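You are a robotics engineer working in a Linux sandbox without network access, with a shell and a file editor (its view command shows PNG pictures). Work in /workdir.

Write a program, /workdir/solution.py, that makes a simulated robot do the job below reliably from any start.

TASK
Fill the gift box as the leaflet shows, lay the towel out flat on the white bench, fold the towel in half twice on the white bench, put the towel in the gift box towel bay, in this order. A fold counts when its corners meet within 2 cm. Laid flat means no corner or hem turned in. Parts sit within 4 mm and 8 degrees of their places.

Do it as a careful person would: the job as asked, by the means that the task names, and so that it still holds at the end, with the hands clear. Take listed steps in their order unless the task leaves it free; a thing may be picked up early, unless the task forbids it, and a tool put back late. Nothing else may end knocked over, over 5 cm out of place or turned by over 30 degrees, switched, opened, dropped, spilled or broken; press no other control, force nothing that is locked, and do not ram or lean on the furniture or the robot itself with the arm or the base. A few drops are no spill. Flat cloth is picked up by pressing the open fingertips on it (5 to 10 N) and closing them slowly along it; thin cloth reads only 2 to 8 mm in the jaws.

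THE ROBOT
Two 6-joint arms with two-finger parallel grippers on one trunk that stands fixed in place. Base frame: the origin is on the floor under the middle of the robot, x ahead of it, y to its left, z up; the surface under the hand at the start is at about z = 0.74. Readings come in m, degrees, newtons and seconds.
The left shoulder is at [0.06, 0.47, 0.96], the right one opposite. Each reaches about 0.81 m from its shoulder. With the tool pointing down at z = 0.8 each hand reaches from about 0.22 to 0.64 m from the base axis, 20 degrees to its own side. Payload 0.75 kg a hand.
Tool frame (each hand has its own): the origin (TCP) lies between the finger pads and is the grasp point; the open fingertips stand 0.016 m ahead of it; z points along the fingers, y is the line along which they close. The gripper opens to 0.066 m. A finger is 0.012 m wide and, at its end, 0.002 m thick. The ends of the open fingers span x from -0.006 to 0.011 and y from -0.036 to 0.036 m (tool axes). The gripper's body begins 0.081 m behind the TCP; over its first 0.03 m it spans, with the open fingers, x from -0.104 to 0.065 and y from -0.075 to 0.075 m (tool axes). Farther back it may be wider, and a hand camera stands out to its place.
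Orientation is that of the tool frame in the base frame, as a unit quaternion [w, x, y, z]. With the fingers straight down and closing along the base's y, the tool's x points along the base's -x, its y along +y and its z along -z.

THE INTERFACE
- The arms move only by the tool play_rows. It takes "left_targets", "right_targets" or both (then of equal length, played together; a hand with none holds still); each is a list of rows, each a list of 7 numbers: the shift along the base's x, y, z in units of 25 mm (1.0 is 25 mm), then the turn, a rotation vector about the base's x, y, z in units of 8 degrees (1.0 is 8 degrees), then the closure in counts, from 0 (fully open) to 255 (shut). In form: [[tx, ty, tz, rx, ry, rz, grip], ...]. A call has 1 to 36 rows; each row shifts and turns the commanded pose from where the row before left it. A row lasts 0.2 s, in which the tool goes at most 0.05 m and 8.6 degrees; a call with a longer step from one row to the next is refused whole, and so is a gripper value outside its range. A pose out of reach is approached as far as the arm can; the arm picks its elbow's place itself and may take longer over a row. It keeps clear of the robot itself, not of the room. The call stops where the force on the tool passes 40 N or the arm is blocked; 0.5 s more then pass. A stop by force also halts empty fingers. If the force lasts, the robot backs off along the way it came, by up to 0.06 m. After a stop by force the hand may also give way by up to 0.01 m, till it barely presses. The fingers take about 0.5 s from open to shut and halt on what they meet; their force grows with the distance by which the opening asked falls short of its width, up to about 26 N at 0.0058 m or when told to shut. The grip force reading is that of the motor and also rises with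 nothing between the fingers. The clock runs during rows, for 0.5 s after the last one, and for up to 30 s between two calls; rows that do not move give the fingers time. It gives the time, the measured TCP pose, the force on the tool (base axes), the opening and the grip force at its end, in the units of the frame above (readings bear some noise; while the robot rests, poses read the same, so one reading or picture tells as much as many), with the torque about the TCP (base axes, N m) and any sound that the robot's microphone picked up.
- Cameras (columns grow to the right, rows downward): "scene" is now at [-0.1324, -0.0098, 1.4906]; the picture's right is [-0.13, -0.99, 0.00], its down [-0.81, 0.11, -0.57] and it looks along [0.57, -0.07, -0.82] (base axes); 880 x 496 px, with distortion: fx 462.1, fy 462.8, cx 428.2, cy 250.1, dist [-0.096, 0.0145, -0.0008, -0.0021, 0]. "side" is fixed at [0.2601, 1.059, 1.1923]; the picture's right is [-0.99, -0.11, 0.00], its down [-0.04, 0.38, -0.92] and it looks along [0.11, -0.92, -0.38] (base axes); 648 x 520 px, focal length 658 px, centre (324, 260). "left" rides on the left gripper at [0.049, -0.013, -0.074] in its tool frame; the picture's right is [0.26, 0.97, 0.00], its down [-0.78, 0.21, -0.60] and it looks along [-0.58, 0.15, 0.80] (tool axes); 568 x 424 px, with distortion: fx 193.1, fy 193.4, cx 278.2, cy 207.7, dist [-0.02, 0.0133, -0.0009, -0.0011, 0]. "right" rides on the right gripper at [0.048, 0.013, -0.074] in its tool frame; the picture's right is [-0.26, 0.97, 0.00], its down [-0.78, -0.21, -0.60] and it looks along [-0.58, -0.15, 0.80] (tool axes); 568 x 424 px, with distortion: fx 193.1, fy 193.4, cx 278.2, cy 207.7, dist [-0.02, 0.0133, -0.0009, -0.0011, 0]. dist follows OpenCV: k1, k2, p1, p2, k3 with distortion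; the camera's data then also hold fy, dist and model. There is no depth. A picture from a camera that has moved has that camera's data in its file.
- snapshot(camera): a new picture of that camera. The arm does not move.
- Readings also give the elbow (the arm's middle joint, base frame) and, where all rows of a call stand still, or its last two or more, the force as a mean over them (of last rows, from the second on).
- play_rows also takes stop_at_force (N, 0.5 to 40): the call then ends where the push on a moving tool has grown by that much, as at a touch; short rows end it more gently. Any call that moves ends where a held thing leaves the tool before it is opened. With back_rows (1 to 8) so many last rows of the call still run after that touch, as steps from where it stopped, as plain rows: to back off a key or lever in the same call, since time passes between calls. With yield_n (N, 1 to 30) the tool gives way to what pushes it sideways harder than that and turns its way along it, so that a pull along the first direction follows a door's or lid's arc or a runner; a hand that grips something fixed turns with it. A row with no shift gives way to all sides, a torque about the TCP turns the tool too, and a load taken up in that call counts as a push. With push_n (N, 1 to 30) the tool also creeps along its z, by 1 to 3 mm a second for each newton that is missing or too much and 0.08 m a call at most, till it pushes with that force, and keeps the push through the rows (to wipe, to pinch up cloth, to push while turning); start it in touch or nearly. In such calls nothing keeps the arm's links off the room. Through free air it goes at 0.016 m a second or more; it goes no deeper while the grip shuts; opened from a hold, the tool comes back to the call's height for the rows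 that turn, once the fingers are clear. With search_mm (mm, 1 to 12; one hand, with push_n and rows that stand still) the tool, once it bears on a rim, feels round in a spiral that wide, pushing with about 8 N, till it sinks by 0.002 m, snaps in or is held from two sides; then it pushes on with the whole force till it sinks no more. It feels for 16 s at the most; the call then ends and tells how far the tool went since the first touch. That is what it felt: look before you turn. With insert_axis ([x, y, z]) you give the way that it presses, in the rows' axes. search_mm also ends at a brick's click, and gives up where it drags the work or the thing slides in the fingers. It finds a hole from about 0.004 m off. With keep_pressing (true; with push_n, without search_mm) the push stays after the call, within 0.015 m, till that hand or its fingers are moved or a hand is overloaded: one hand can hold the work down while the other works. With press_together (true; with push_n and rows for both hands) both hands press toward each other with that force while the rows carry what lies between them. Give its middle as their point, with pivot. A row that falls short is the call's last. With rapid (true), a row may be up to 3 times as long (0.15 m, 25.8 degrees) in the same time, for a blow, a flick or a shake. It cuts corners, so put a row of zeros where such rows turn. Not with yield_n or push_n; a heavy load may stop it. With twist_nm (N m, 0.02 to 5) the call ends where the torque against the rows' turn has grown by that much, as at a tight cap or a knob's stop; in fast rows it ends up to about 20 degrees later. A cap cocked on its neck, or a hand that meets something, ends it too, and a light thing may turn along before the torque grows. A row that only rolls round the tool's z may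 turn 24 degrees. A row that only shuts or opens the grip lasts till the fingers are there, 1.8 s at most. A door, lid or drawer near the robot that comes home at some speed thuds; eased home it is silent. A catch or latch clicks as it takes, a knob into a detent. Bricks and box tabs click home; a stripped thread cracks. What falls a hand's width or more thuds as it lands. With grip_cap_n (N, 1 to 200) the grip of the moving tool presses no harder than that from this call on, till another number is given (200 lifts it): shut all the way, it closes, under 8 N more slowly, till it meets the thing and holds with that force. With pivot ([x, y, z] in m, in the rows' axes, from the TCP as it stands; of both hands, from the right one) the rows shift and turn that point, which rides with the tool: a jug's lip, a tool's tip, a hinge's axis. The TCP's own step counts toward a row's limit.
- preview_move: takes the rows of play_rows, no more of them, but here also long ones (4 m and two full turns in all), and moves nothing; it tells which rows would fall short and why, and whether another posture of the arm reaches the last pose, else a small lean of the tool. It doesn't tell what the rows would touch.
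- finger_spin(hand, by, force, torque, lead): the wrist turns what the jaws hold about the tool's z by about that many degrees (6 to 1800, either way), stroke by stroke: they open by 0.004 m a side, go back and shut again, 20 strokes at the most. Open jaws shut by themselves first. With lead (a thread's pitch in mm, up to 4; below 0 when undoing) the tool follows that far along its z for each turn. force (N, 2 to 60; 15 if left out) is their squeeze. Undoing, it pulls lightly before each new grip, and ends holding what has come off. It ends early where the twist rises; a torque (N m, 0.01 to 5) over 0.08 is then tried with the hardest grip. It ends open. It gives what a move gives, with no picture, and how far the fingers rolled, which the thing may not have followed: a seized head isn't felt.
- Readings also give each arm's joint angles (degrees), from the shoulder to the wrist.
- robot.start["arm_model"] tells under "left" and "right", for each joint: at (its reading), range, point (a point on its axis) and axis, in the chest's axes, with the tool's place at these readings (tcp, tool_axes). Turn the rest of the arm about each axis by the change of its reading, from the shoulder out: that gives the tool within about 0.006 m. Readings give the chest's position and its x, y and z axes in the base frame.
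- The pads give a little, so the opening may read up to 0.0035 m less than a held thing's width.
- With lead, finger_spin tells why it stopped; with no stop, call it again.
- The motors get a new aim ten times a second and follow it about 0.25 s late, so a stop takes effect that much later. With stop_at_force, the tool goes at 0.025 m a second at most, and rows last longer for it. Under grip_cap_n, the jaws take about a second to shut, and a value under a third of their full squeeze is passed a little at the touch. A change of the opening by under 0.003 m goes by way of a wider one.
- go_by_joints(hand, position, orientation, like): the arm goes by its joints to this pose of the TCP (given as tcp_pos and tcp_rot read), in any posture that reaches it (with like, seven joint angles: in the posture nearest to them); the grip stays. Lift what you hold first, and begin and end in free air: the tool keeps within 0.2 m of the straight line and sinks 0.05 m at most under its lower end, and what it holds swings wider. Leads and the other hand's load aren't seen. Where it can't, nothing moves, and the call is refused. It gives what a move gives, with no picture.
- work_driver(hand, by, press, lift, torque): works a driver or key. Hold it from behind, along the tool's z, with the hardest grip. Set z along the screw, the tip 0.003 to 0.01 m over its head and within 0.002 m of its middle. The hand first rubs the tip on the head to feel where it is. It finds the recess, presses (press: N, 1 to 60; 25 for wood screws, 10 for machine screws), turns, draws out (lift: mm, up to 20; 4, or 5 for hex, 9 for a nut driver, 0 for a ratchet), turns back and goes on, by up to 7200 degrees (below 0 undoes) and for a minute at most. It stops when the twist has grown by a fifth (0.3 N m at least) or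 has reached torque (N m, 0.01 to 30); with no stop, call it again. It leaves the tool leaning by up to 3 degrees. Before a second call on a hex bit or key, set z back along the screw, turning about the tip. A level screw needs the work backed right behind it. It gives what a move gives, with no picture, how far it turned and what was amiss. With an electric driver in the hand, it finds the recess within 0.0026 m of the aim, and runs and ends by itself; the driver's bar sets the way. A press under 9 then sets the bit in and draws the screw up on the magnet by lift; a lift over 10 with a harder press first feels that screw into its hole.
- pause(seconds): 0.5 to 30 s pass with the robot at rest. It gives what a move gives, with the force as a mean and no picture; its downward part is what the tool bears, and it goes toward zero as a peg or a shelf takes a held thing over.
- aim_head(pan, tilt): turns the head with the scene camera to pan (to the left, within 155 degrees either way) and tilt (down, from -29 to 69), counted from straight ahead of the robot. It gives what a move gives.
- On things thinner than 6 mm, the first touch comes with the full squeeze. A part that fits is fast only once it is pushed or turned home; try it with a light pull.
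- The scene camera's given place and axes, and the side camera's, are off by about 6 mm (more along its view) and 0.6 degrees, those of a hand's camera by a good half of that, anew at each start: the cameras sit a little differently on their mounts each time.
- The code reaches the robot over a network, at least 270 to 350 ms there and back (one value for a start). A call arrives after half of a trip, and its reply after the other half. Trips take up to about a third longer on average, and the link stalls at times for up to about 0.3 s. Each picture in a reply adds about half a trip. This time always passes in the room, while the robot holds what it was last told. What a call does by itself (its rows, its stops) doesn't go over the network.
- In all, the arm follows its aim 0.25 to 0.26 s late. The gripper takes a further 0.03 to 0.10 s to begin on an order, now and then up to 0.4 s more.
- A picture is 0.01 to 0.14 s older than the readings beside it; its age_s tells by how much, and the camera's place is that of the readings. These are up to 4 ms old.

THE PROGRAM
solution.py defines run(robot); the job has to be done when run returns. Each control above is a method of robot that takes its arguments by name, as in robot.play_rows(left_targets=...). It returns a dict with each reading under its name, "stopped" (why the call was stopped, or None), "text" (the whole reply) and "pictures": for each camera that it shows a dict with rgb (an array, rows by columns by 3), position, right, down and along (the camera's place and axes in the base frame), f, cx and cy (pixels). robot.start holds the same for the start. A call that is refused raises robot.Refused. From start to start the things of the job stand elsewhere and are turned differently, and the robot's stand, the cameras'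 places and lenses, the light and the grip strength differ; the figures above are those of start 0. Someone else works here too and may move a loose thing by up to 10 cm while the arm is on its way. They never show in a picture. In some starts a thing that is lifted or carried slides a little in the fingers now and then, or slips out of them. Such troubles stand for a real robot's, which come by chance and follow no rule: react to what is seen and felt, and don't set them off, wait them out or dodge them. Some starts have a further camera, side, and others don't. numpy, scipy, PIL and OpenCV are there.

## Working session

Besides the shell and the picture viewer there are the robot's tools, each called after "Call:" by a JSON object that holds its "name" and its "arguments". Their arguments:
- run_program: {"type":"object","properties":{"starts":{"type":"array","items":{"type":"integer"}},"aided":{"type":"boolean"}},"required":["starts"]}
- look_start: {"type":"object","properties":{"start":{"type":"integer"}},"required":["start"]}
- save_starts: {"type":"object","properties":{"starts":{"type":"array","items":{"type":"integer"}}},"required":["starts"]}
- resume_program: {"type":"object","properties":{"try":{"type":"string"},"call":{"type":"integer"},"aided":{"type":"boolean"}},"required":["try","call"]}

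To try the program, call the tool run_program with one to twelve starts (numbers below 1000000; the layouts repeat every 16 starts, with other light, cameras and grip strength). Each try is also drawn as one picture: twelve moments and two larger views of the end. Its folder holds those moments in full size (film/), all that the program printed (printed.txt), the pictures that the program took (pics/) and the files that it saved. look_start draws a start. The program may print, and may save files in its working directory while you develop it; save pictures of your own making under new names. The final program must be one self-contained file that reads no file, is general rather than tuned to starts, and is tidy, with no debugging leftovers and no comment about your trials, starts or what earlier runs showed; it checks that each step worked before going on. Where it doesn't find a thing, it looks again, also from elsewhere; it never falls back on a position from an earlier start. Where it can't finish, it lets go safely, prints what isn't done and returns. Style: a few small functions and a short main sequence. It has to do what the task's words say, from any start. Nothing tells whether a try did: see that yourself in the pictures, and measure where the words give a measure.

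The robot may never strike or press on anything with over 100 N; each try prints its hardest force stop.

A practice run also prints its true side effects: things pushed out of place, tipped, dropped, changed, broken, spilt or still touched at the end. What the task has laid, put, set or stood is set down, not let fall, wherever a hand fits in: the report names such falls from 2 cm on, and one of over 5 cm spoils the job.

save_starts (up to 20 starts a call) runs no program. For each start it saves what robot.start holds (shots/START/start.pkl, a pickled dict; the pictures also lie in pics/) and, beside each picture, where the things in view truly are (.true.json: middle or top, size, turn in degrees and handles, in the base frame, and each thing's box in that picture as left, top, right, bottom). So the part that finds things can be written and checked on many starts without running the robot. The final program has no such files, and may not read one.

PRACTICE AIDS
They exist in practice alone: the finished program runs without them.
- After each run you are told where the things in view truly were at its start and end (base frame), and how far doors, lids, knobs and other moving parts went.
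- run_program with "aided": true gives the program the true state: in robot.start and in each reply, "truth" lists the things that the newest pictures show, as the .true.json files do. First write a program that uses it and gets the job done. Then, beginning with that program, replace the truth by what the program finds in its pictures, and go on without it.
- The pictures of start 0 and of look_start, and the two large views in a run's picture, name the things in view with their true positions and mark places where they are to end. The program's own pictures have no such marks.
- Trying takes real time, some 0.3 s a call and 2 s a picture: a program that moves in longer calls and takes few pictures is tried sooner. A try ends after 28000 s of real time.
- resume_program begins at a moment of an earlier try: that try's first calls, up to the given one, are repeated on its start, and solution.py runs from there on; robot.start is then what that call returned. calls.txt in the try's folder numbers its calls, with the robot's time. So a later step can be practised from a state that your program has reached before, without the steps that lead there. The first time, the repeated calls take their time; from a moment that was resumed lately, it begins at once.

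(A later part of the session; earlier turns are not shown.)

```bash
cd /workdir; cat src/45_bench.py src/50_parts.py
```

```text
# ---------------------------------------------------------------- what is on the bench

FINGER_EDGES = (  # of the right hand's open fingers as its camera sees them, in mm: from, to, outward
    ((-1.8, 33, 16), (-5.8, 33, -25), (-1, -1, 0)), ((7.5, 35, 16), (13.4, 47, -12), (1, 1, 0)),
    ((-2, 33, 16.4), (7.5, 33, 16.4), (0, -1, 1)), ((-0.9, -33, 16), (-9.3, -33, -25), (-1, 1, 0)),
    ((7.8, -35, 16), (13.5, -47, -12), (1, -1, 0)), ((-2, -33, 15.2), (7.5, -33, 15.2), (0, 1, 1)))
HEAD = {"pan": 0, "tilt": 46}


class Bench:
    """Where things were last seen."""

    def __init__(self):
        self.view = self.box = self.tray = self.tray_home = self.front = self.in_hand = None
        self.area = self.towel = np.zeros(Plan.SHAPE, bool)
        self.parts, self.packed = {}, set()

    def pocket(self, kind):
        return Frame(self.box.place(at(kind.pocket, BOX_FLOOR)), self.box.axes)

    def standing(self):
        return {**self.parts, **{kind: self.pocket(kind) for kind in self.packed}}

    def tray_area(self):
        return Plan.area(block_hull(self.tray, TRAY_HALF, 0)) if self.tray else np.zeros(Plan.SHAPE, bool)

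    def hulls(self, without=None):
        return [part_hull(kind, frame, 0.002) for kind, frame in self.standing().items() if kind != without]

    def heights(self, without=None, towel=True):
        """The height above the bench of whatever stands at each place of the plan."""
        heights = np.maximum(TRAY_HEIGHT * self.tray_area(), 0.085 * towel * self.towel).astype(np.float32)
        x, y, _ = np.moveaxis(self.box.local(np.dstack([Plan.grid(), np.full(Plan.SHAPE, BENCH)])), -1, 0)
        depth = np.minimum(BOX_HALF[0] - np.abs(x), BOX_HALF[1] - np.abs(y))
        wall = (depth < 0.005) | (np.abs(x - np.mean(DIVIDER)) < 0.003)
        box = np.where(wall, BOX_HEIGHT, np.where(x > DIVIDER[1], INSERT_TOP, BOX_FLOOR))
        heights = np.where(depth > -0.001, box, heights).astype(np.float32)
        for kind, frame in self.standing().items():
            if kind != without:
                hull = part_hull(kind, frame)
                heights[Plan.area(hull)] = hull[:, 2].max() - BENCH
        return heights


class Obstacles:
    """A height map, widened by several margins."""
    MARGINS = (1, 3, 5, 8)

    def __init__(self, heights):
        self.maps = [BENCH + cv2.dilate(heights, disc(margin)) for margin in self.MARGINS]

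    def tops(self, points, grade):
        column, row = np.clip(Plan.cells(points).round().astype(int), 0, np.array(Plan.SHAPE[::-1]) - 1).T
        return self.maps[grade][row, column]

    def room(self, points, headroom=0.002):
        """By how many of the margins these points keep clear: 0 if they don't."""
        return sum(bool(np.all(points[:, 2] - self.tops(points, grade) > headroom)) for grade in range(len(self.maps)))

    def level(self, arm, start, goal, points):
        """The least height of the TCP at which these points of the tool pass over all on the way."""
        lifts = []
        for share in np.linspace(0, 1, 25):
            pose = at_height(arm.between(start, goal, share), 0.0)
            placed = pose.place(points)
            lifts.append((self.tops(placed, -1) - placed[:, 2]).max())
        return max(lifts) + 0.014


def towel_area(view, bench, height):
    """The part of the plan that the towel covers, if its outline lies at this height."""
    teal = (Plan.of(view, view.likeness(TOWEL_COLOUR), BENCH + height) > 0.5) & grown(bench.area, 30)
    parts = blobs(closed(opened(teal, 1), 2), 600)
    return parts[0] if parts else np.zeros(Plan.SHAPE, bool)


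def survey(robot, bench):
    """Looks over the bench for the box, the tray, the towel and the parts; returns the view."""
    robot.park()
    view = bench.view = robot.look("scene")
    found = find_box(view, view.covered_by(*(part_hull(kind, bench.pocket(kind), 0.003) for kind in bench.packed)))
    if found is None:
        raise Trouble("the gift box is not to be seen")
    bench.box = level_frame(found[0].origin, found[0].heading)
    bench.area = bench_mask(view)
    bench.front = Plan.grid()[bench.area & (np.abs(Plan.grid()[..., 1]) < 0.1)][:, 0].min()
    bench.tray, bench.towel = find_tray(view) or bench.tray, towel_area(view, bench, 0.02)
    allowed = bench.area & (Plan.grid()[..., 0] < bench.front + 0.56) & ~Plan.area(block_hull(bench.box, BOX_HALF, 0))
    bench.parts = {}
    for kind in sorted(set(LEAFLET) - bench.packed, key=lambda kind: (kind.colour is None, kind.name)):
        hidden = view.covered_by(*bench.hulls()) if kind.colour is None else False
        frame, score = find_standing(view, kind, allowed & ~grown(bench.tray_area(), 4) if kind.name == "candle tin" else allowed, hidden)
        if score > (0.5 if kind.colour else 0.68):
            bench.parts[kind] = frame
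    return view


def finger_shift(arm, view):
    """How far the hand's camera sits from where it is given, judged by the open fingers; None if unclear."""
    pose, pieces = arm.pose, []
    for line in np.array(FINGER_EDGES, float) * [0.001, -0.001 * SIDE[arm.hand], 0.001]:
        for share in np.linspace(0.2, 0.85, 12 if length(line[1] - line[0]) > 0.02 else 4):
            pieces.append((line[0] + share * (line[1] - line[0]), unit(line[1] - line[0]), unit(line[2])))
    outline, image = tuple(np.array(column) for column in zip(*pieces)), np.sqrt(np.clip(view.colours.max(2), 0, 0.5))
    frame, share, _ = fit_frame(view, image, pose, lambda eye: outline, (0.003,) * 3 + (1e-4,) * 3, (14, 10, 6, 3, 2),
                                np.zeros(image.shape), 0.04)
    return arm.mount[:3] - pose.local(frame.origin) if share > 0.7 else None


def viewing_poses(arm, bench):
    """Poses in varied postures from which the hand's camera sees the box and, from the left, the parts."""
    middle = bench.box.origin
    if arm.hand == "right":
        ways = [(middle[:2] + shift, turn, lean, z) for shift, turn, lean, z in (
            ((-0.08, -0.05), -35, 5, 0.93), ((-0.02, 0.05), 55, 10, 0.9), ((-0.06, 0.12), -70, -5, 0.9))]
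        ways.append(((0.36, -0.04), -95, 20, 0.9))
    else:
        ways = [((0.52, 0.1), -65, 20, 0.9), ((0.33, -0.05), 0, 10, 0.9), ((0.32, 0.16), 0, 10, 0.97)]
    poses = [Frame(at(xy, z), tool(arm.azimuth(np.array(xy)) + turn, lean)) for xy, turn, lean, z in ways]
    return [pose for pose in poses if arm.reaches(pose)]


def adjust(robot, sightings, things, fingers):
    """Finds the errors of joints and cameras, and the things' places, that best explain all the sightings."""
    spread = np.concatenate([[0.005] * 3 + [0.5] * 3] + [[1.5] * 6 + [0.003] * 3 + [0.3] * 3] * 2 + [[0.02, 0.02, 3]] * len(things))
    first = dict(things)

    def misses(x):
        robot.head_error, robot.left.offsets, robot.left.mount, robot.right.offsets, robot.right.mount = (
            (x * spread)[:30].reshape(5, 6))
        for name, (dx, dy, turn) in zip(first, (x * spread)[30:].reshape(-1, 3)):
            things[name] = level_frame(first[name].origin[:2] + (dx, dy), first[name].heading + turn * (name == "box"))
        terms = [x] + [(arm.mount[:3] - shift) / 0.0008 for arm, shift in fingers.items()]
        for view, seen in sightings:
            robot.aligned(view)
            for name, (points, pixels, normals) in seen.items():
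                miss = ((view.project(things[name].place(points)) - pixels) * normals).sum(1)
                terms.append(np.arcsinh(miss / 0.5) * min(1.0, math.sqrt(80 / len(miss))))
        return np.concatenate(terms)

    return float(np.median(np.abs(misses(least_squares(misses, np.zeros(len(spread)), max_nfev=25).x))))


def calibrate(robot, bench):
    """Brings both arms and the three cameras into agreement by looking at the box and the parts from each."""
    views, fingers = [survey(robot, bench)], {}
    for arm in (robot.right, robot.left):
        shifts = []
        for pose in viewing_poses(arm, bench):
            robot.travel(arm, pose, BENCH + 0.16, settle=1, gap=FULL_GAP)
            views.append(robot.look(arm.hand))
            shifts += [shift for shift in [finger_shift(arm, views[-1])] if shift is not None]
        if shifts:
            fingers[arm] = np.median(shifts, axis=0)
            arm.mount = np.r_[fingers[arm], 0, 0, 0]
        robot.park(arm)
    things = {"box": bench.box, **bench.parts}
    survey(robot, bench)
    if length(bench.box.origin - things["box"].origin) > 0.004 or abs(wrap(bench.box.heading - things["box"].heading)) > 1.5:
        raise Trouble("the gift box was moved while it was looked at")
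    things = {name: frame for name, frame in things.items()
              if name == "box" or name in bench.parts and length(bench.parts[name].origin - frame.origin) < 0.004}
    for rough in (True, False):
        sightings = [(view, things_in(robot.aligned(view), bench, things, rough)) for view in views]
        miss = adjust(robot, sightings, things, fingers)
    if miss > 0.8 or sum("box" in seen for _, seen in sightings) < len(views) - 2:
        raise Trouble("the cameras' views do not agree")
    bench.box = things.pop("box")
    survey(robot, bench)


def things_in(view, bench, things, rough):
    """The edges of the box and, once the errors are roughly known, of the parts in this view."""
    hulls = {name: part_hull(name, frame, 0.008 if rough else 0.003) for name, frame in things.items() if name != "box"}
    hidden, seen = view.covered_by(*hulls.values()), {}
    _, share, edges = fit_box(view, things["box"], (0.01, 0.01, 0.01, 2, 2, 2), (14, 14, 10, 7, 4, 3, 2)[0 if rough else 3:], hidden)
    if share > 0.6 and len(edges[0]) > 60:
        seen["box"] = edges
    for kind in () if rough else hulls:
        away = length(things[kind].origin - view.eye)
        if kind.colour and (away < 0.3 or view.camera == "scene"):
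            nearer = [hull for other, hull in hulls.items() if length(things[other].origin - view.eye) < away]
            hidden = view.robot_mask | view.covered_by(*nearer)
            guess, score = search_part(view, kind, things[kind], 0.006, 0.0015, hidden)
            frame, share, (points, pixels, normals) = fit_part(view, kind, guess, (0.002,) * 3 + (0.5,) * 3, hidden)
            if score > 0.6 and share > 0.6 and len(points) > 25:
                seen[kind] = (points, pixels, normals)
    return seen


# ---------------------------------------------------------------- filling the box

OVER_PARTS = BENCH + 0.115  # a TCP at this height passes over every part


def holding_pose(kind, frame, heading, lean):
    """The tool's pose with its pads on an upright part."""
    axes = tool(heading, lean)
    return Frame(frame.place([0, 0, kind.held_at]) - axes @ [PAD_MIDDLE, 0, 0.007], axes)


def best_heading(arm, kind, frame, lean, gap, obstacles):
    """The cost and heading of the roomiest way to hold a part that stands there; None if there is none."""
    points, options = gripper_points(arm.hand, gap), []
    for turn in range(-120, 121, 10):
        heading = arm.azimuth(frame.origin) + turn
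        pose = holding_pose(kind, frame, heading, lean)
        if arm.reaches(pose, 1.5) and arm.reaches(at_height(pose, OVER_PARTS + 0.06), 1.5):
            room = obstacles.room(pose.place(points))
            if room:
                options.append((abs(turn) / 100 + (4, 1.5, 0.5, 0)[room - 1], heading))
    return min(options, default=None)


def plan_carry(arm, kind, start, goal, obstacles):
    """The lean and the two headings with which this arm takes a part from start to goal; None if it can't."""
    options = []
    for lean in (0, 8, 15, 20, 25, 30, 35, 40):
        take = best_heading(arm, kind, start, lean, min(2 * kind.radius + 0.022, FULL_GAP), obstacles)
        put = take and best_heading(arm, kind, goal, lean, 2 * kind.radius + 0.008, obstacles)
        if put:
            options.append((take[0] + put[0] + (max(lean - 8, 4) / 18) ** 2, lean, take[1], put[1]))
    return min(options)[1:] if options else None


def relay_spots(robot, bench, heights):
    """Free places that both arms reach, the best first."""
    free = cv2.distanceTransform((bench.area & (heights == 0)).astype(np.uint8), cv2.DIST_L2, 5) * Plan.CELL
    grid = Plan.grid()
    reach = np.maximum(*(np.linalg.norm(grid - shoulder(hand)[:2], axis=2) for hand in SIDE))
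    worth = (np.minimum(free, 0.08) - 0.6 * np.maximum(reach, 0.55) - 9 * (free < 0.045)).astype(np.float32)
    for _ in range(6):
        cell = cv2.minMaxLoc(worth)[3]
        cv2.circle(worth, cell, 14, -9, -1)
        yield level_frame(Plan.places(cell))


def locate_part(robot, arm, bench, kind, guess, reach):
    """Finds an upright part near the guess with the hand's camera."""
    view = robot.look(arm.hand)
    hidden = view.robot_mask
    frame, score = search_part(view, kind, guess, reach, 0.001 + reach / 30, hidden)
    frame, share, _ = fit_part(view, kind, frame, (0.002, 0.002, 0.0007, 0.3, 0.3, 1e-3), hidden)
    print("  located", kind.name, (frame.origin - guess.origin) * 1000, round(score, 2), round(share, 2))  # DEBUG
    if score < 0.3 or share < 0.2:
        raise Trouble(f"the {kind.name} is not where it was seen")
    return level_frame(frame.origin)


def pick_part(robot, arm, bench, kind, heading, lean):
    """Grips an upright part; returns its frame in tool axes."""
    frame, gap = bench.parts[kind], min(2 * kind.radius + 0.022, FULL_GAP)
    robot.travel(arm, at_height(holding_pose(kind, frame, heading, lean), OVER_PARTS), OVER_PARTS + 0.02, settle=1, gap=gap)
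    frame = bench.parts[kind] = locate_part(robot, arm, bench, kind, frame, 0.015)
    goal = holding_pose(kind, frame, heading, lean)
    robot.move({arm: [at_height(goal, arm.pose.origin[2] - 0.004), goal]}, speed=0.06)
    robot.settle_at({arm: goal}, 0.0015, 2)
    frame = locate_part(robot, arm, bench, kind, frame, 0.006)
    robot.settle_at({arm: holding_pose(kind, frame, heading, lean)}, 0.0015, 2)
    robot.grip([arm], 0.0, rows=3)
    if not holds(arm, kind):
        raise Trouble(f"the fingers missed the {kind.name}")
    held = Frame(arm.pose.local(frame.origin) * [1, 0, 1], arm.pose.axes.T)
    bench.in_hand = arm, kind, held, bench.parts.pop(kind), heading
    return held


def holds(arm, kind):
    return -0.005 < arm.gap - 2 * kind.radius < 0.002


def tool_for(held, goal, heading):
    """The tool's pose that brings a held thing to the goal, upright, with the fingers closing across the heading."""
    axes = goal.axes @ held.axes.T
    axes = rot("z", heading + 90 - bearing(axes[:, 1])) @ axes
    return Frame(goal.origin - axes @ held.origin, axes)


def carry_part(robot, arm, kind, held, goal, heading, obstacles):
    """Carries the part just clear of what lies on the way, till it hangs over the goal."""
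    end = tool_for(held, goal, heading)
    level = obstacles.level(arm, arm.pose, end, np.vstack([gripper_points(arm.hand, arm.gap), part_hull(kind, held)]))
    robot.travel(arm, end, level, speed=0.13, settle=1)
    if not holds(arm, kind):
        raise Trouble(f"the {kind.name} slipped out of the fingers")


def see_held(view, arm, kind, held):
    """Where the part now sits in the fingers, in tool axes."""
    pose = arm.pose
    guess = Frame(pose.place(held.origin), pose.axes @ held.axes)
    pivot, frames = guess.place([0, 0, kind.held_at]), []
    for swing, along, across in itertools.product((0, -24, -16, -8, 8, 16, 24), np.arange(-0.012, 0.005, 0.002),
                                                  np.arange(-0.006, 0.007, 0.002)):
        turn = turned(swing * pose.axes[:, 1])
        frames.append(Frame(pivot + turn @ (guess.origin - pivot) + along * UP + across * pose.axes[:, 0], turn @ guess.axes))
    frames.insert(len(frames) // 2, guess)
    hidden = view.robot_mask if kind.colour is None else view.robot_mask & (view.likeness(kind.colour) < 0.3)
    scores = part_scores(view, kind, frames, hidden)
    starts = [guess, frames[int(np.argmax(scores))]]
    fits = [fit_part(view, kind, start, (0.002, 0.002, 0.0015, 2, 2, 1e-3), hidden) for start in starts]
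    frame, share, _ = fits[1] if fits[1][1] > fits[0][1] + 0.08 else fits[0]
    print("  held", (frame.origin - guess.origin) * 1000, turn_between(guess.axes, frame.axes), [round(f[1], 2) for f in fits])  # DEBUG
    return Frame(pose.local(frame.origin), pose.axes.T @ frame.axes) if share > 0.5 else held


def see_box(view, bench, hulls):
    """The box as this view shows it."""
    hidden = view.covered_by(*bench.hulls(), *hulls)
    box, share, edges = fit_box(view, bench.box, (0.004, 0.004, 0.001, 0.25, 0.25, 1.5), (8, 6, 4, 3, 2), hidden)
    print("  box", (box.origin - bench.box.origin) * 1000, turn_between(bench.box.axes, box.axes), round(share, 2), len(edges[0]))  # DEBUG
    if share < 0.5 or len(edges[0]) < 25:
        raise Trouble("the gift box is not where it was seen")
    return box


def insert_part(robot, arm, bench, kind, held, heading):
    """Lines the held part up with its pocket by the hand's camera and lowers it in."""
    def pose_at(height):
        pocket = bench.pocket(kind)
        return tool_for(held, shifted(pocket, height * pocket.axes[:, 2]), heading)

    rim = INSERT_TOP - BOX_FLOOR
    for look in range(6):
        view = robot.look(arm.hand)
        held = see_held(view, arm, kind, held)
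        part = Frame(arm.pose.place(held.origin), arm.pose.axes @ held.axes)
        bench.box = see_box(view, bench, [part_hull(kind, part, 0.002)])
        off = bench.pocket(kind).local(part.origin)
        print("  off", off * 1000)  # DEBUG
        if look and length(off[:2]) < 0.0015:
            break
        robot.move({arm: [pose_at(max(off[2] - 0.004, rim + 0.008)), pose_at(rim + 0.006)]}, speed=0.04)
        robot.settle_at({arm: pose_at(rim + 0.005)}, 0.0012, 2)
    for height in (0.003, 0.001, -0.002, -0.008):
        robot.move({arm: [pose_at(rim + height)]}, speed=0.02)
        print("  step", height, bench.pocket(kind).local(arm.pose.place(held.origin)) * 1000, arm.force)  # DEBUG
    if bench.pocket(kind).local(arm.pose.place(held.origin))[2] > rim - 0.0045:
        robot.call("play_rows", **{arm.hand + "_targets": [[0, 0, 0, 0, 0, 0, 255]] * 2}, push_n=7, search_mm=4, insert_axis=[0, 0, -1])
        print("  search", robot.controls.last["text"][-400:], bench.pocket(kind).local(arm.pose.place(held.origin)) * 1000)  # DEBUG
    for _ in range(2):
        robot.move({arm: [at_height(arm.pose, pose_at(-0.001).origin[2])]}, speed=0.03)
        depth = bench.pocket(kind).local(arm.pose.place(held.origin))
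        print("  down", depth * 1000, arm.force)  # DEBUG
        if depth[2] < 0.002:
            break
    if depth[2] > 0.008:
        raise Trouble(f"the {kind.name} does not go into its pocket")


def let_go_of_part(robot, arm, bench, kind):
    robot.grip([arm], 2 * kind.radius + 0.008)
    bench.in_hand = None
    robot.move({arm: [at_height(arm.pose, OVER_PARTS)]}, speed=0.1)


def stand_part(robot, arm, bench, kind, held, spot, heading):
    """Sets the held part down on the bench."""
    held = see_held(robot.look(arm.hand), arm, kind, held)
    robot.move({arm: [tool_for(held, shifted(spot, 0.006 * UP), heading)]}, speed=0.04)
    for _ in range(2):
        robot.move({arm: [tool_for(held, shifted(spot, -0.001 * UP), heading)]}, speed=0.03)
    bench.parts[kind] = level_frame(arm.pose.place(held.origin))
    let_go_of_part(robot, arm, bench, kind)


def return_part(robot, bench):
    """Stands the part that is still in the fingers back where it was taken from."""
    arm, kind, held, spot, heading = bench.in_hand
    if holds(arm, kind):
        carry_part(robot, arm, kind, held, shifted(spot, 0.015 * UP), heading, Obstacles(bench.heights(kind)))
        stand_part(robot, arm, bench, kind, held, spot, heading)


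def check_packed(robot, arm, bench, kind):
    view, pocket = robot.look(arm.hand), bench.pocket(kind)
    nearer = [hull for hull in bench.hulls() if length(hull.mean(0) - view.eye) < length(pocket.origin - view.eye)]
    frame, share, _ = fit_part(view, kind, pocket, (0.002, 0.002, 0.003, 2, 2, 1e-3), view.robot_mask | view.covered_by(*nearer))
    print("  packed", pocket.local(frame.origin) * 1000, turn_between(pocket.axes, frame.axes), round(share, 2), part_truth(kind))  # DEBUG


def relay_part(robot, bench, kind, obstacles):
    """Has the left hand bring a part to where the right one reaches it."""
    for spot in relay_spots(robot, bench, bench.heights(kind)):
        way = plan_carry(robot.left, kind, bench.parts[kind], spot, obstacles)
        if way and plan_carry(robot.right, kind, spot, bench.pocket(kind), obstacles):
            robot.park(robot.right)
            held = pick_part(robot, robot.left, bench, kind, way[1], way[0])
            carry_part(robot, robot.left, kind, held, shifted(spot, 0.015 * UP), way[2], obstacles)
            stand_part(robot, robot.left, bench, kind, held, spot, way[2])
            return robot.park(robot.left)
    raise Trouble(f"neither hand has a way to take the {kind.name}")


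def pack_part(robot, bench, kind):
    arm, obstacles = robot.right, Obstacles(bench.heights(kind))
    if kind not in bench.parts:
        raise Trouble(f"the {kind.name} is not to be seen")
    way = plan_carry(arm, kind, bench.parts[kind], bench.pocket(kind), obstacles)
    if way is None:
        relay_part(robot, bench, kind, obstacles)
        way = plan_carry(arm, kind, bench.parts[kind], bench.pocket(kind), obstacles)
    if way is None:
        raise Trouble(f"the right hand has no way to take the {kind.name}")
    lean, take, put = way
    print(kind.name, way)  # DEBUG
    held = pick_part(robot, arm, bench, kind, take, lean)
    carry_part(robot, arm, kind, held, shifted(bench.pocket(kind), 0.036 * UP), put, obstacles)
    insert_part(robot, arm, bench, kind, held, put)
    let_go_of_part(robot, arm, bench, kind)
    check_packed(robot, arm, bench, kind)
    bench.packed.add(kind)
```

```bash
cd /workdir; cat src/60_cloth.py src/62_room.py src/65_hang.py
```

```text
# ---------------------------------------------------------------- handling cloth

SCOOPS = {1: (0.022, 0.007, 13), 2: (0.024, 0.009, 20), 4: (0.03, 0.012, 25)}  # by layers: inside, outside, tilt
EXCESS = ((-0.013, 0.018), (-0.02, 0.025), (-0.025, 0.03))  # by folds: how far a side may be off its length
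INSET = 0.025  # a single hem is held this far from its corner


def fingertips_at(xy, heading, lean, z=BENCH):
    axes = tool(heading, lean)
    return Frame(at(xy, z) - axes @ [PAD_MIDDLE, 0, FINGERTIP], axes)


def least_lean(arm, places, margin=2.0):
    """The least lean with which the fingertips reach all these (place, heading); None if there is none."""
    for lean in range(0, 43, 3):
        poses = [fingertips_at(xy, heading, lean, BENCH + z) for xy, heading in places for z in (0, 0.07)]
        if all(arm.reaches(pose, margin) for pose in poses):
            return lean
    return None


def depth_in(mask):
    """For each place of the plan, how far it lies inside the mask."""
    return cv2.distanceTransform(mask.astype(np.uint8), cv2.DIST_L2, 5) * Plan.CELL


def reaching(arm, tips, axes):
    """The fingertips at `tips` with these axes, leaned away from the shoulder no more than the reach asks."""
    hinge = rot("z", arm.azimuth(tips) - 90)[:, 0]
    for lean in range(0, 70, 3):
        leaned = turned(lean * hinge) @ axes
        pose = Frame(tips - leaned @ [PAD_MIDDLE, 0, FINGERTIP], leaned)
        if arm.reaches(pose, 2.5):
            return pose
    raise Trouble(f"the towel would be out of the {arm.hand} arm's reach")


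def fingertips(arm):
    return arm.pose.place([PAD_MIDDLE, 0, FINGERTIP])


def lowest_tip_height(pose, gap):
    """How far the lowest corner of the fingertips is above the bench."""
    return pose.place(list(itertools.product((-0.002, 0.008), (-gap / 2, gap / 2), [FINGERTIP])))[:, 2].min() - BENCH


def press(robot, shifts, closures, force):
    """Shifts the hands and runs their fingers through the closures while the fingertips press down."""
    robot.call("play_rows", push_n=force, **{
        arm.hand + "_targets": [[*(shifts[arm] * (k < len(row) - 2) / (len(row) - 2) / 0.025).tolist(), 0, 0, 0, int(c)]
                                for k, c in enumerate(row)] for arm, row in closures.items()})
    for arm, row in closures.items():
        arm.closure, arm.aim = row[-1], None


def touch_down(robot, poses, height=0.0):
    """Lowers the open fingertips at these poses till they bear on what lies there, about `height` over the bench."""
    poses = {arm: shifted(pose, (height + 0.006 - lowest_tip_height(pose, arm.gap)) * UP) for arm, pose in poses.items()}
    robot.move({arm: [shifted(pose, 0.008 * UP), pose] for arm, pose in poses.items()}, speed=0.04, may_stop=True)
    for _ in range(4):
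        before = {arm: arm.pose.origin[2] for arm in poses}
        press(robot, dict.fromkeys(poses, np.zeros(3)), {arm: [arm.closure] * 4 for arm in poses}, 8)
        print("  touch", [(round(1000 * lowest_tip_height(arm.pose, arm.gap), 1), arm.force[2]) for arm in poses])  # DEBUG
        if all(before[arm] - arm.pose.origin[2] < 0.0005 or arm.force[2] > 9 for arm in poses):
            return


def pinch(robot, arm, pose, height):
    """Presses the open fingertips on the cloth at this pose and closes them slowly along it."""
    touch_down(robot, {arm: pose}, height)
    press(robot, {arm: np.zeros(3)}, {arm: np.r_[np.linspace(arm.closure, 255, 12), 255, 255]}, 8)


def scoop_pose(arm, hem, inward, layers, height=0.0):
    """The open fingertips astride a hem and tipped toward the cloth, with the least lean along it that reaches."""
    inside, outside, tilt = SCOOPS[layers]
    tips = at(hem + inward * (inside - outside) / 2, BENCH + 0.006 + height)
    heading = arm.azimuth(tips) + wrap(bearing(inward) + 90 - arm.azimuth(tips), 180)
    for more, lean in itertools.product((0, 6, -6, 12), range(0, 37, 3)):
        axes = turned((tilt + more) * np.cross(inward, UP)) @ tool(heading, lean)
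        pose = Frame(tips - axes @ [PAD_MIDDLE, 0, FINGERTIP], axes)
        if arm.reaches(pose, 1.5):
            return pose
    raise Trouble(f"the towel lies out of the {arm.hand} arm's reach")


def scoop(robot, hems, layers):
    """Takes hems, given as (point, inward): one fingertip pins the cloth, the other slides under its edge."""
    inside, outside, tilt = SCOOPS[layers]
    touch_down(robot, {arm: scoop_pose(arm, *hem, layers) for arm, hem in hems.items()})
    gap = inside + outside
    sink = max(gap / 2 * math.sin(math.radians(tilt)) - layers * LAYER, 0)
    press(robot, {arm: inward * gap / 2 - sink * UP for arm, (_, inward) in hems.items()},
          {arm: np.r_[np.linspace(arm.closure, 255, 9)[1:], 255, 255] for arm in hems}, 6)
    robot.move({arm: [shifted(arm.pose, 0.022 * UP)] for arm in hems}, speed=0.06, may_stop=True)
    print("  scoop", [(arm.hand, arm.gap) for arm in hems])  # DEBUG
    return all(holds_cloth(arm, layers) for arm in hems)


def holds_cloth(arm, layers=1):
    return arm.gap > 0.00175 * layers - 0.0005


def towel_evidence(view, hidden=False):
    """For each pixel: 1 where it shows the towel, -1 where it doesn't, 0 where something is in the way."""
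    like = view.likeness(TOWEL_COLOUR)
    return (2 * like - 1) * ~(view.robot_mask & (like < 0.5) | hidden)


def fit_corner(view, guess, reach, hidden=False):
    """The towel's corner near the guess, a frame whose x and y run along its hems; and how fully its tip shows."""
    evidence, radius, found = towel_evidence(view, hidden), reach + 0.04, []
    steps = np.arange(-radius, radius, 0.001)
    grid = np.stack(np.meshgrid(steps, steps, [0], indexing="ij"), -1)[:, :, 0]
    away = np.linalg.norm(grid, axis=2)
    for turn in range(-18, 19, 3):
        frame = Frame(guess.origin, rot("z", turn) @ guess.axes)
        seen = view.sample(evidence, view.project(frame.place(grid))) * (away < radius)
        score = seen[::-1, ::-1].cumsum(0).cumsum(1)[::-1, ::-1] - 200 * away - 1e6 * (away > reach) - 0.03 * turn ** 2
        row, column = np.unravel_index(np.argmax(score), score.shape)
        tip = seen[row + 3:row + 20, column + 3:column + 20]
        found.append((score.max(), Frame(frame.place(grid[row, column]), frame.axes),
                      np.maximum(tip, 0).sum() / max(np.abs(tip).sum(), 60)))
    return max(found, key=lambda f: f[0])[1:]


def corner_frame(place, along, across, layers=1):
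    """A corner on the bench; its x is `along` one hem, its y is the level normal on the side of `across`."""
    x = unit(at(along, 0))
    y = np.cross(UP, x) * np.sign(np.cross(UP, x)[:2] @ across[:2])
    return Frame(at(place, BENCH + layers * LAYER * 0.7), np.array([x, y, UP]).T)


def towel_corners(view, folds):
    """The corners of the towel if it lies as a rectangle, folded so many times, its length about along y.

    Their frames have x along that length and come in the order far left, far right, near right, near left."""
    layers, size = 2 ** folds, np.array([TOWEL_LENGTH / (1 + (folds > 1)), TOWEL_WIDTH / (1 + (folds > 0))])
    plan = Plan.of(view, towel_evidence(view), BENCH + layers * LAYER)
    middle, _ = fit_rectangle(plan, size / 2)
    axes = rot("z", wrap(middle.heading + 90, 180) - 90)
    fits = [fit_corner(view, corner_frame(middle.origin + axes @ [a * size[0] / 2, b * size[1] / 2, 0], -a * axes[:, 0],
                                          -b * axes[:, 1], layers), 0.025) for a, b in ((-1, 1), (1, 1), (1, -1), (-1, -1))]
    places = np.array([corner.origin for corner, _ in fits])
    inside = Plan.area(places)
    astray = ((plan < 0) & (depth_in(inside) > 0.012)).sum() + ((plan > 0) & grown(inside, 30) & ~grown(inside, 8)).sum()
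    excess = np.linalg.norm(places - np.roll(places, -1, 0), axis=1) - np.tile(size, 2)
    print("  corners", places[:, :2].round(3).tolist(), [round(float(f), 2) for _, f in fits], astray, (excess * 1000).round())  # DEBUG
    print("  truth", robot_truth())  # DEBUG
    least, most = EXCESS[folds]
    if min(fill for _, fill in fits) < 0.75 or astray * Plan.CELL ** 2 > 0.0004 or excess.min() < least or excess.max() > most:
        return None
    return [corner for corner, _ in fits]


def see_corner(robot, arm, guess, reach):
    corner, fill = fit_corner(robot.look(arm.hand), guess, reach)
    print("  corner", arm.hand, ((corner.origin - guess.origin) * 1000).round(), round(float(fill), 2), robot.controls.near(corner.origin))  # DEBUG
    if fill < 0.5 or length(corner.origin - guess.origin) > reach - 0.002:
        raise Trouble("a corner of the towel is not where it was seen")
    return corner


def take_hems(robot, corners, inset, layers):
    """Has each arm scoop the hem that runs along its corner's x, `inset` from that corner."""
    def hems():
        return {arm: (corner.place([inset, 0, 0]), corner.axes[:, 1]) for arm, corner in corners.items()}

    for _ in range(3):
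        hover = {arm: scoop_pose(arm, *hem, layers, 0.035) for arm, hem in hems().items()}
        level = max(BENCH + 0.1, *(arm.pose.origin[2] for arm in corners))
        robot.move({arm: [reaching(arm, at(pose.origin, level), pose.axes), pose] for arm, pose in hover.items()},
                   settle=1, gap=sum(SCOOPS[layers][:2]))
        corners = {arm: see_corner(robot, arm, corner, 0.03) for arm, corner in corners.items()}
        if scoop(robot, hems(), layers):
            return corners
        robot.move({arm: [shifted(arm.pose, -0.014 * UP)] for arm in corners}, speed=0.06, may_stop=True)
        let_go(robot, {arm: -inward for arm, (_, inward) in hems().items()})
    raise Trouble("the fingers keep missing the towel's hem")


def check_hold(arms, layers=1):
    if not all(holds_cloth(arm, max(layers - 0.5, 1)) for arm in arms):
        raise Trouble("the towel slipped out of the fingers")


def let_go(robot, ways, gap=0.032):
    """Opens the fingers, and lifts the hands off the way that each hem falls."""
    robot.grip(ways, gap, rows=2)
    robot.move({arm: [reaching(arm, fingertips(arm) + out * way + up * UP, arm.pose.axes)
                      for out, up in ((0.008, 0.012), (0.01, 0.05))] for arm, way in ways.items()}, speed=0.07, may_stop=True)


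# ---------------------------------------------------------------- making room for the towel

def towel_site(bench):
    """Where the flat towel's near right corner is to lie: in reach of both hands, and well clear of the box."""
    near, grid = max(0.285, bench.front + 0.025), Plan.grid()
    taken = grown(Plan.area(block_hull(bench.box, BOX_HALF, 0)), 16)
    for hull in bench.hulls():
        taken |= grown(Plan.area(hull), 32)
    beside = taken & (grid[..., 0] > near - 0.02) & (grid[..., 0] < near + TOWEL_WIDTH + 0.01)
    return np.array([near, grid[beside][:, 1].max(initial=-0.06), BENCH])


def heap_grips(robot, bench):
    """Arms and poses with which to take hold of an outer part of the towel, off any rim; the best first."""
    grid, heights = Plan.grid(), bench.heights(towel=False)
    rims = cv2.morphologyEx(heights, cv2.MORPH_GRADIENT, disc(1)) > 0.01
    off_rim, obstacles = np.minimum(depth_in(~rims), 0.03), Obstacles(heights * (heights > TRAY_HEIGHT))
    middle, options = grid[bench.towel].mean(0), []
    for arm, turn in itertools.product(robot.arms.values(), range(-60, 61, 15)):
        heading = arm.azimuth(middle) + turn
        across = np.round(0.025 / Plan.CELL * rot("z", heading)[:2, 1]).astype(int)
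        clear, cloth = (np.minimum.reduce([np.roll(plan, side * across, (0, 1)) for side in (-1, 0, 1)])
                        for plan in (off_rim, np.minimum(depth_in(bench.towel), 0.016)))
        worth = (1.5 * cloth + clear + 0.1 * np.linalg.norm(grid - middle, axis=2) - ~bench.towel
                 - 0.3 * np.maximum(np.linalg.norm(grid - shoulder(arm.hand)[:2], axis=2), 0.55)).astype(np.float32)
        for _ in range(4):
            _, best, _, cell = cv2.minMaxLoc(worth)
            cv2.circle(worth, cell, 16, -9, -1)
            lean = least_lean(arm, [(Plan.places(cell), heading)])
            pose = None if lean is None else fingertips_at(Plan.places(cell), heading, lean, BENCH + 0.008)
            if pose and best > -0.9 and obstacles.room(pose.place(gripper_points(arm.hand, 0.06))):
                options.append((best - abs(turn) / 20000, arm, pose))
    return [option[1:] for option in sorted(options, key=lambda option: -option[0])]


def take_heap(robot, bench):
    """Grips the towel anywhere and lifts it a little; returns the arm that holds it."""
    missed = []
    for _ in range(5):
        survey(robot, bench)
        grips = heap_grips(robot, bench) if bench.towel.any() else []
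        grips = [grip for grip in grips if all(length(grip[1].origin - place) > 0.03 for place in missed)]
        if not grips:
            break
        arm, pose = grips[0]
        robot.travel(arm, shifted(pose, 0.07 * UP), BENCH + 0.15, settle=1, gap=0.06)
        view = robot.look(arm.hand)
        spot = pose.place([PAD_MIDDLE, 0, FINGERTIP]) + 0.012 * ring(12)
        if view.sample(towel_evidence(view), view.project(spot)).sum() < 0:
            continue
        pinch(robot, arm, pose, 0.008)
        robot.move({arm: [reaching(arm, fingertips(arm) + 0.12 * UP, pose.axes)]}, speed=0.1)
        print("  heap", arm.hand, pose.origin, arm.gap)  # DEBUG
        if holds_cloth(arm):
            return arm
        missed.append(pose.origin)
    raise Trouble("the towel could not be taken hold of")


def put_down(robot, bench, arms):
    """Lowers the towel that these hands hold onto the free part of the bench, and lets go."""
    spot, ways = towel_site(bench) + [0.11, 0.12, 0], {}
    for arm in arms:
        place = spot + [0, 0.09 * SIDE[arm.hand] * (len(arms) - 1), 0]
        ways[arm] = [reaching(arm, at(xy, z), tool(arm.azimuth(xy))) for xy, z in (
            (fingertips(arm), max(fingertips(arm)[2], 1.08)), (place, 1.08), (place, BENCH + 0.04))]
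    robot.move(ways, speed=0.14, may_stop=True)
    robot.grip(arms, FULL_GAP)
    robot.move({arm: [reaching(arm, fingertips(arm) + 0.1 * UP, arm.pose.axes)] for arm in arms}, may_stop=True)


def tray_grip(tray):
    return fingertips_at(tray.place([0.003 - TRAY_HALF[0], 0, 0]), tray.heading - 90, 0, BENCH + 0.008)


def slide_tray(robot, bench, goal):
    """Takes the tray by its near rim and slides it to the goal."""
    arm = robot.left
    for _ in range(3):
        if length(bench.tray.origin - goal.origin) < 0.02 and abs(bench.tray.heading - goal.heading) < 10:
            return
        grip = tray_grip(bench.tray)
        robot.travel(arm, reaching(arm, at(grip.origin, BENCH + 0.07), grip.axes), BENCH + 0.12, settle=1, gap=0.04)
        seen = find_tray(robot.look(arm.hand))
        print("  tray", seen and (seen.origin - bench.tray.origin, seen.heading - bench.tray.heading))  # DEBUG
        if seen and length(seen.origin - bench.tray.origin) < 0.02:
            robot.move({arm: [shifted(tray_grip(seen), 0.03 * UP), tray_grip(seen)]}, speed=0.06)
            robot.grip([arm], 0.0, rows=3)
            print("  tray gap", arm.gap)  # DEBUG
            robot.move({arm: [shifted(tray_grip(goal), 0.001 * UP)]}, speed=0.08, turn_rate=15)
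            robot.grip([arm], 0.03)
            robot.move({arm: [reaching(arm, fingertips(arm) + 0.05 * UP, arm.pose.axes)]}, speed=0.1)
        survey(robot, bench)
    raise Trouble("the tray could not be slid to its place")


def tray_siding(robot, bench):
    """A place for the tray behind the part of the bench that the towel needs."""
    left_edge = Plan.grid()[bench.area & (np.abs(Plan.grid()[..., 0] - bench.front - 0.4) < 0.05)][:, 1].max()
    y = min(left_edge - 0.125, shoulder("left")[1])
    places = [level_frame((bench.front + depth + TRAY_HALF[0], y)) for depth in np.arange(0.405, 0.3, -0.005)]
    return next((place for place in places if robot.left.reaches(shifted(tray_grip(place), 0.03 * UP), 1.0)), places[-1])


def make_room(robot, bench):
    """Takes the towel off its tray, and slides the tray to the back of the bench."""
    for _ in range(4):
        survey(robot, bench)
        if bench.tray is None:
            return
        if not (bench.towel & grown(bench.tray_area(), 6)).any():
            bench.tray_home = bench.tray_home or bench.tray
            return slide_tray(robot, bench, tray_siding(robot, bench))
        put_down(robot, bench, [take_heap(robot, bench)])
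    raise Trouble("the towel could not be taken off the tray")


# ---------------------------------------------------------------- finding the towel's corners in the air

HANGING_PLACE = np.array([0.39, 0.04, 1.43])


def pointing(arm, position, lean):
    """The tool at this position, leaning straight away from its shoulder."""
    return Frame(np.array(position, float), tool(arm.azimuth(np.array(position)), lean))


def steepest(arm, position):
    """The tool at this position, as nearly upright as the arm allows."""
    poses = [pointing(arm, position, lean) for lean in range(0, 121, 5)]
    return next((pose for pose in poses if arm.reaches(pose, 4)), poses[-1])


def outline_gaps(view, points):
    """How far each point lies outside the towel's outline in this view, and whether the view can tell."""
    teal = opened(view.likeness(TOWEL_COLOUR) > 0.4, 1)
    pixels, scale = view.project(points), np.linalg.norm(points - view.eye, axis=1) / view.lens[0, 0]
    gaps = view.sample(cv2.distanceTransform((~teal).astype(np.uint8), cv2.DIST_L2, 5), pixels)
    shown = (view.sample(view.robot_mask & ~teal, pixels, 1.0) < 0.5) & ((points - view.eye) @ view.axes[:, 2] > 0.02)
    return gaps * scale * shown, shown


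def lowest_tip(views, grip):
    """The lowest point of the towel that hangs from `grip`, carved out of its outlines; None if there is none."""
    low, high = grip - [0.15, 0.15, 0.58], grip + [0.15, 0.15, -0.08]
    for step in (0.006, 0.0015):
        points = np.stack(np.meshgrid(*(np.arange(a, b, step) for a, b in zip(low, high))), -1).reshape(-1, 3)
        gaps, shown = zip(*(outline_gaps(view, points) for view in views))
        cost = points[:, 2] + 3 * np.linalg.norm(gaps, axis=0)
        cost[(np.sum(shown, 0) < max(len(views) - 1, 2)) | (np.max(gaps, 0) > 0.01)] = np.inf
        if np.isinf(cost.min()):
            return None
        tip = points[cost < cost.min() + step].mean(0) if step < 0.002 else points[np.argmin(cost)]
        low, high = tip - 0.018, tip + 0.018
    return tip


def rough_tip(view, grip):
    """The towel's lowest point in the scene camera's view, taken to hang plumb; None if nothing hangs there."""
    plumb = grip - np.arange(0.05, 0.6, 0.005)[:, None] * UP
    rows = plumb[:, None] + np.arange(-0.12, 0.12, 0.003)[:, None] * [0, 1, 0]
    covered = (view.sample(view.likeness(TOWEL_COLOUR), view.project(rows)) > 0.5).sum(1) > 1
    return plumb[covered][-1] if covered.sum() > 5 else None


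def take_lowest_tip(robot, holder, arm):
    """Has `arm` grip the lowest tip of the towel that the other hand holds up; returns how far below it hung,
    or None if the fingers missed it."""
    grip, views = holder.pose.origin, [robot.look("scene")]
    tip = rough_tip(views[0], grip)
    if tip is None:
        raise Trouble("the towel slipped out of the fingers")
    print("  rough", tip)  # DEBUG
    for turn in (-25, 22):
        way = rot("z", arm.azimuth(grip) + turn * SIDE[arm.hand])[:, 0]
        robot.swing({arm: pointing(arm, at(grip - 0.15 * way, max(tip[2] + 0.02, BENCH + 0.16)), 72)}, gap=FULL_GAP)
        views.append(robot.look(arm.hand))
        found = lowest_tip(views, grip)
        tip = tip if found is None else found
        print("  tip", found, robot.controls.near(tip))  # DEBUG
    for back in (0.09, 0.035):
        goal = pointing(arm, tip + 0.013 * UP, 92)
        robot.move({arm: [shifted(goal, -back * goal.axes[:, 2])]}, speed=0.1)
        views.append(robot.look(arm.hand))
        tip = lowest_tip(views, grip)
        if tip is None:
            raise Trouble("the towel's lowest corner is not to be seen")
        print("  tip", tip, robot.controls.near(tip))  # DEBUG
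    goal = pointing(arm, tip + 0.013 * UP, 92)
    robot.move({arm: [shifted(goal, 0.001 * goal.axes[:, 2])]}, speed=0.05)
    robot.grip([arm], 0.0, rows=4)
    print("  took", arm.gap, grip[2] - tip[2], holder.gap)  # DEBUG
    if holds_cloth(arm):
        return grip[2] - tip[2]
    robot.move({arm: [shifted(goal, -0.12 * goal.axes[:, 2])]}, speed=0.1, gap=FULL_GAP)
    return None


def hand_over(robot, giver, taker):
    """Lets the towel go with one hand, and hangs it up with the other."""
    level = max(taker.pose.origin[2], 1.14)
    robot.move({taker: [pointing(taker, (0.39, 0.04 + 0.04 * SIDE[taker.hand], level), 60)],
                giver: [pointing(giver, (0.39, 0.04 + 0.06 * SIDE[giver.hand], level), 60)]}, speed=0.14)
    robot.grip([giver], FULL_GAP)
    away = pointing(giver, (0.33, 0.04 + 0.22 * SIDE[giver.hand], level + 0.03), 40)
    robot.move({giver: [away, away], taker: [taker.pose, steepest(taker, HANGING_PLACE)]}, speed=0.14, settle=4)


def take_diagonal(robot, holder):
    """Goes from any grip on the towel to one by two opposite corners: the lowest tip is always a corner."""
    robot.move({holder: [steepest(holder, at(HANGING_PLACE, z)) for z in (1.1, 1.38)]}, speed=0.14, settle=4)
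    by_corner = False
    for _ in range(6):
        check_hold([holder])
        taker = robot.left if holder is robot.right else robot.right
        drop = take_lowest_tip(robot, holder, taker)
        if drop and by_corner and drop > 0.9 * math.hypot(TOWEL_LENGTH, TOWEL_WIDTH):
            return
        if drop:
            hand_over(robot, holder, taker)
            holder, by_corner = taker, True
    raise Trouble("two opposite corners of the towel could not be found")
```

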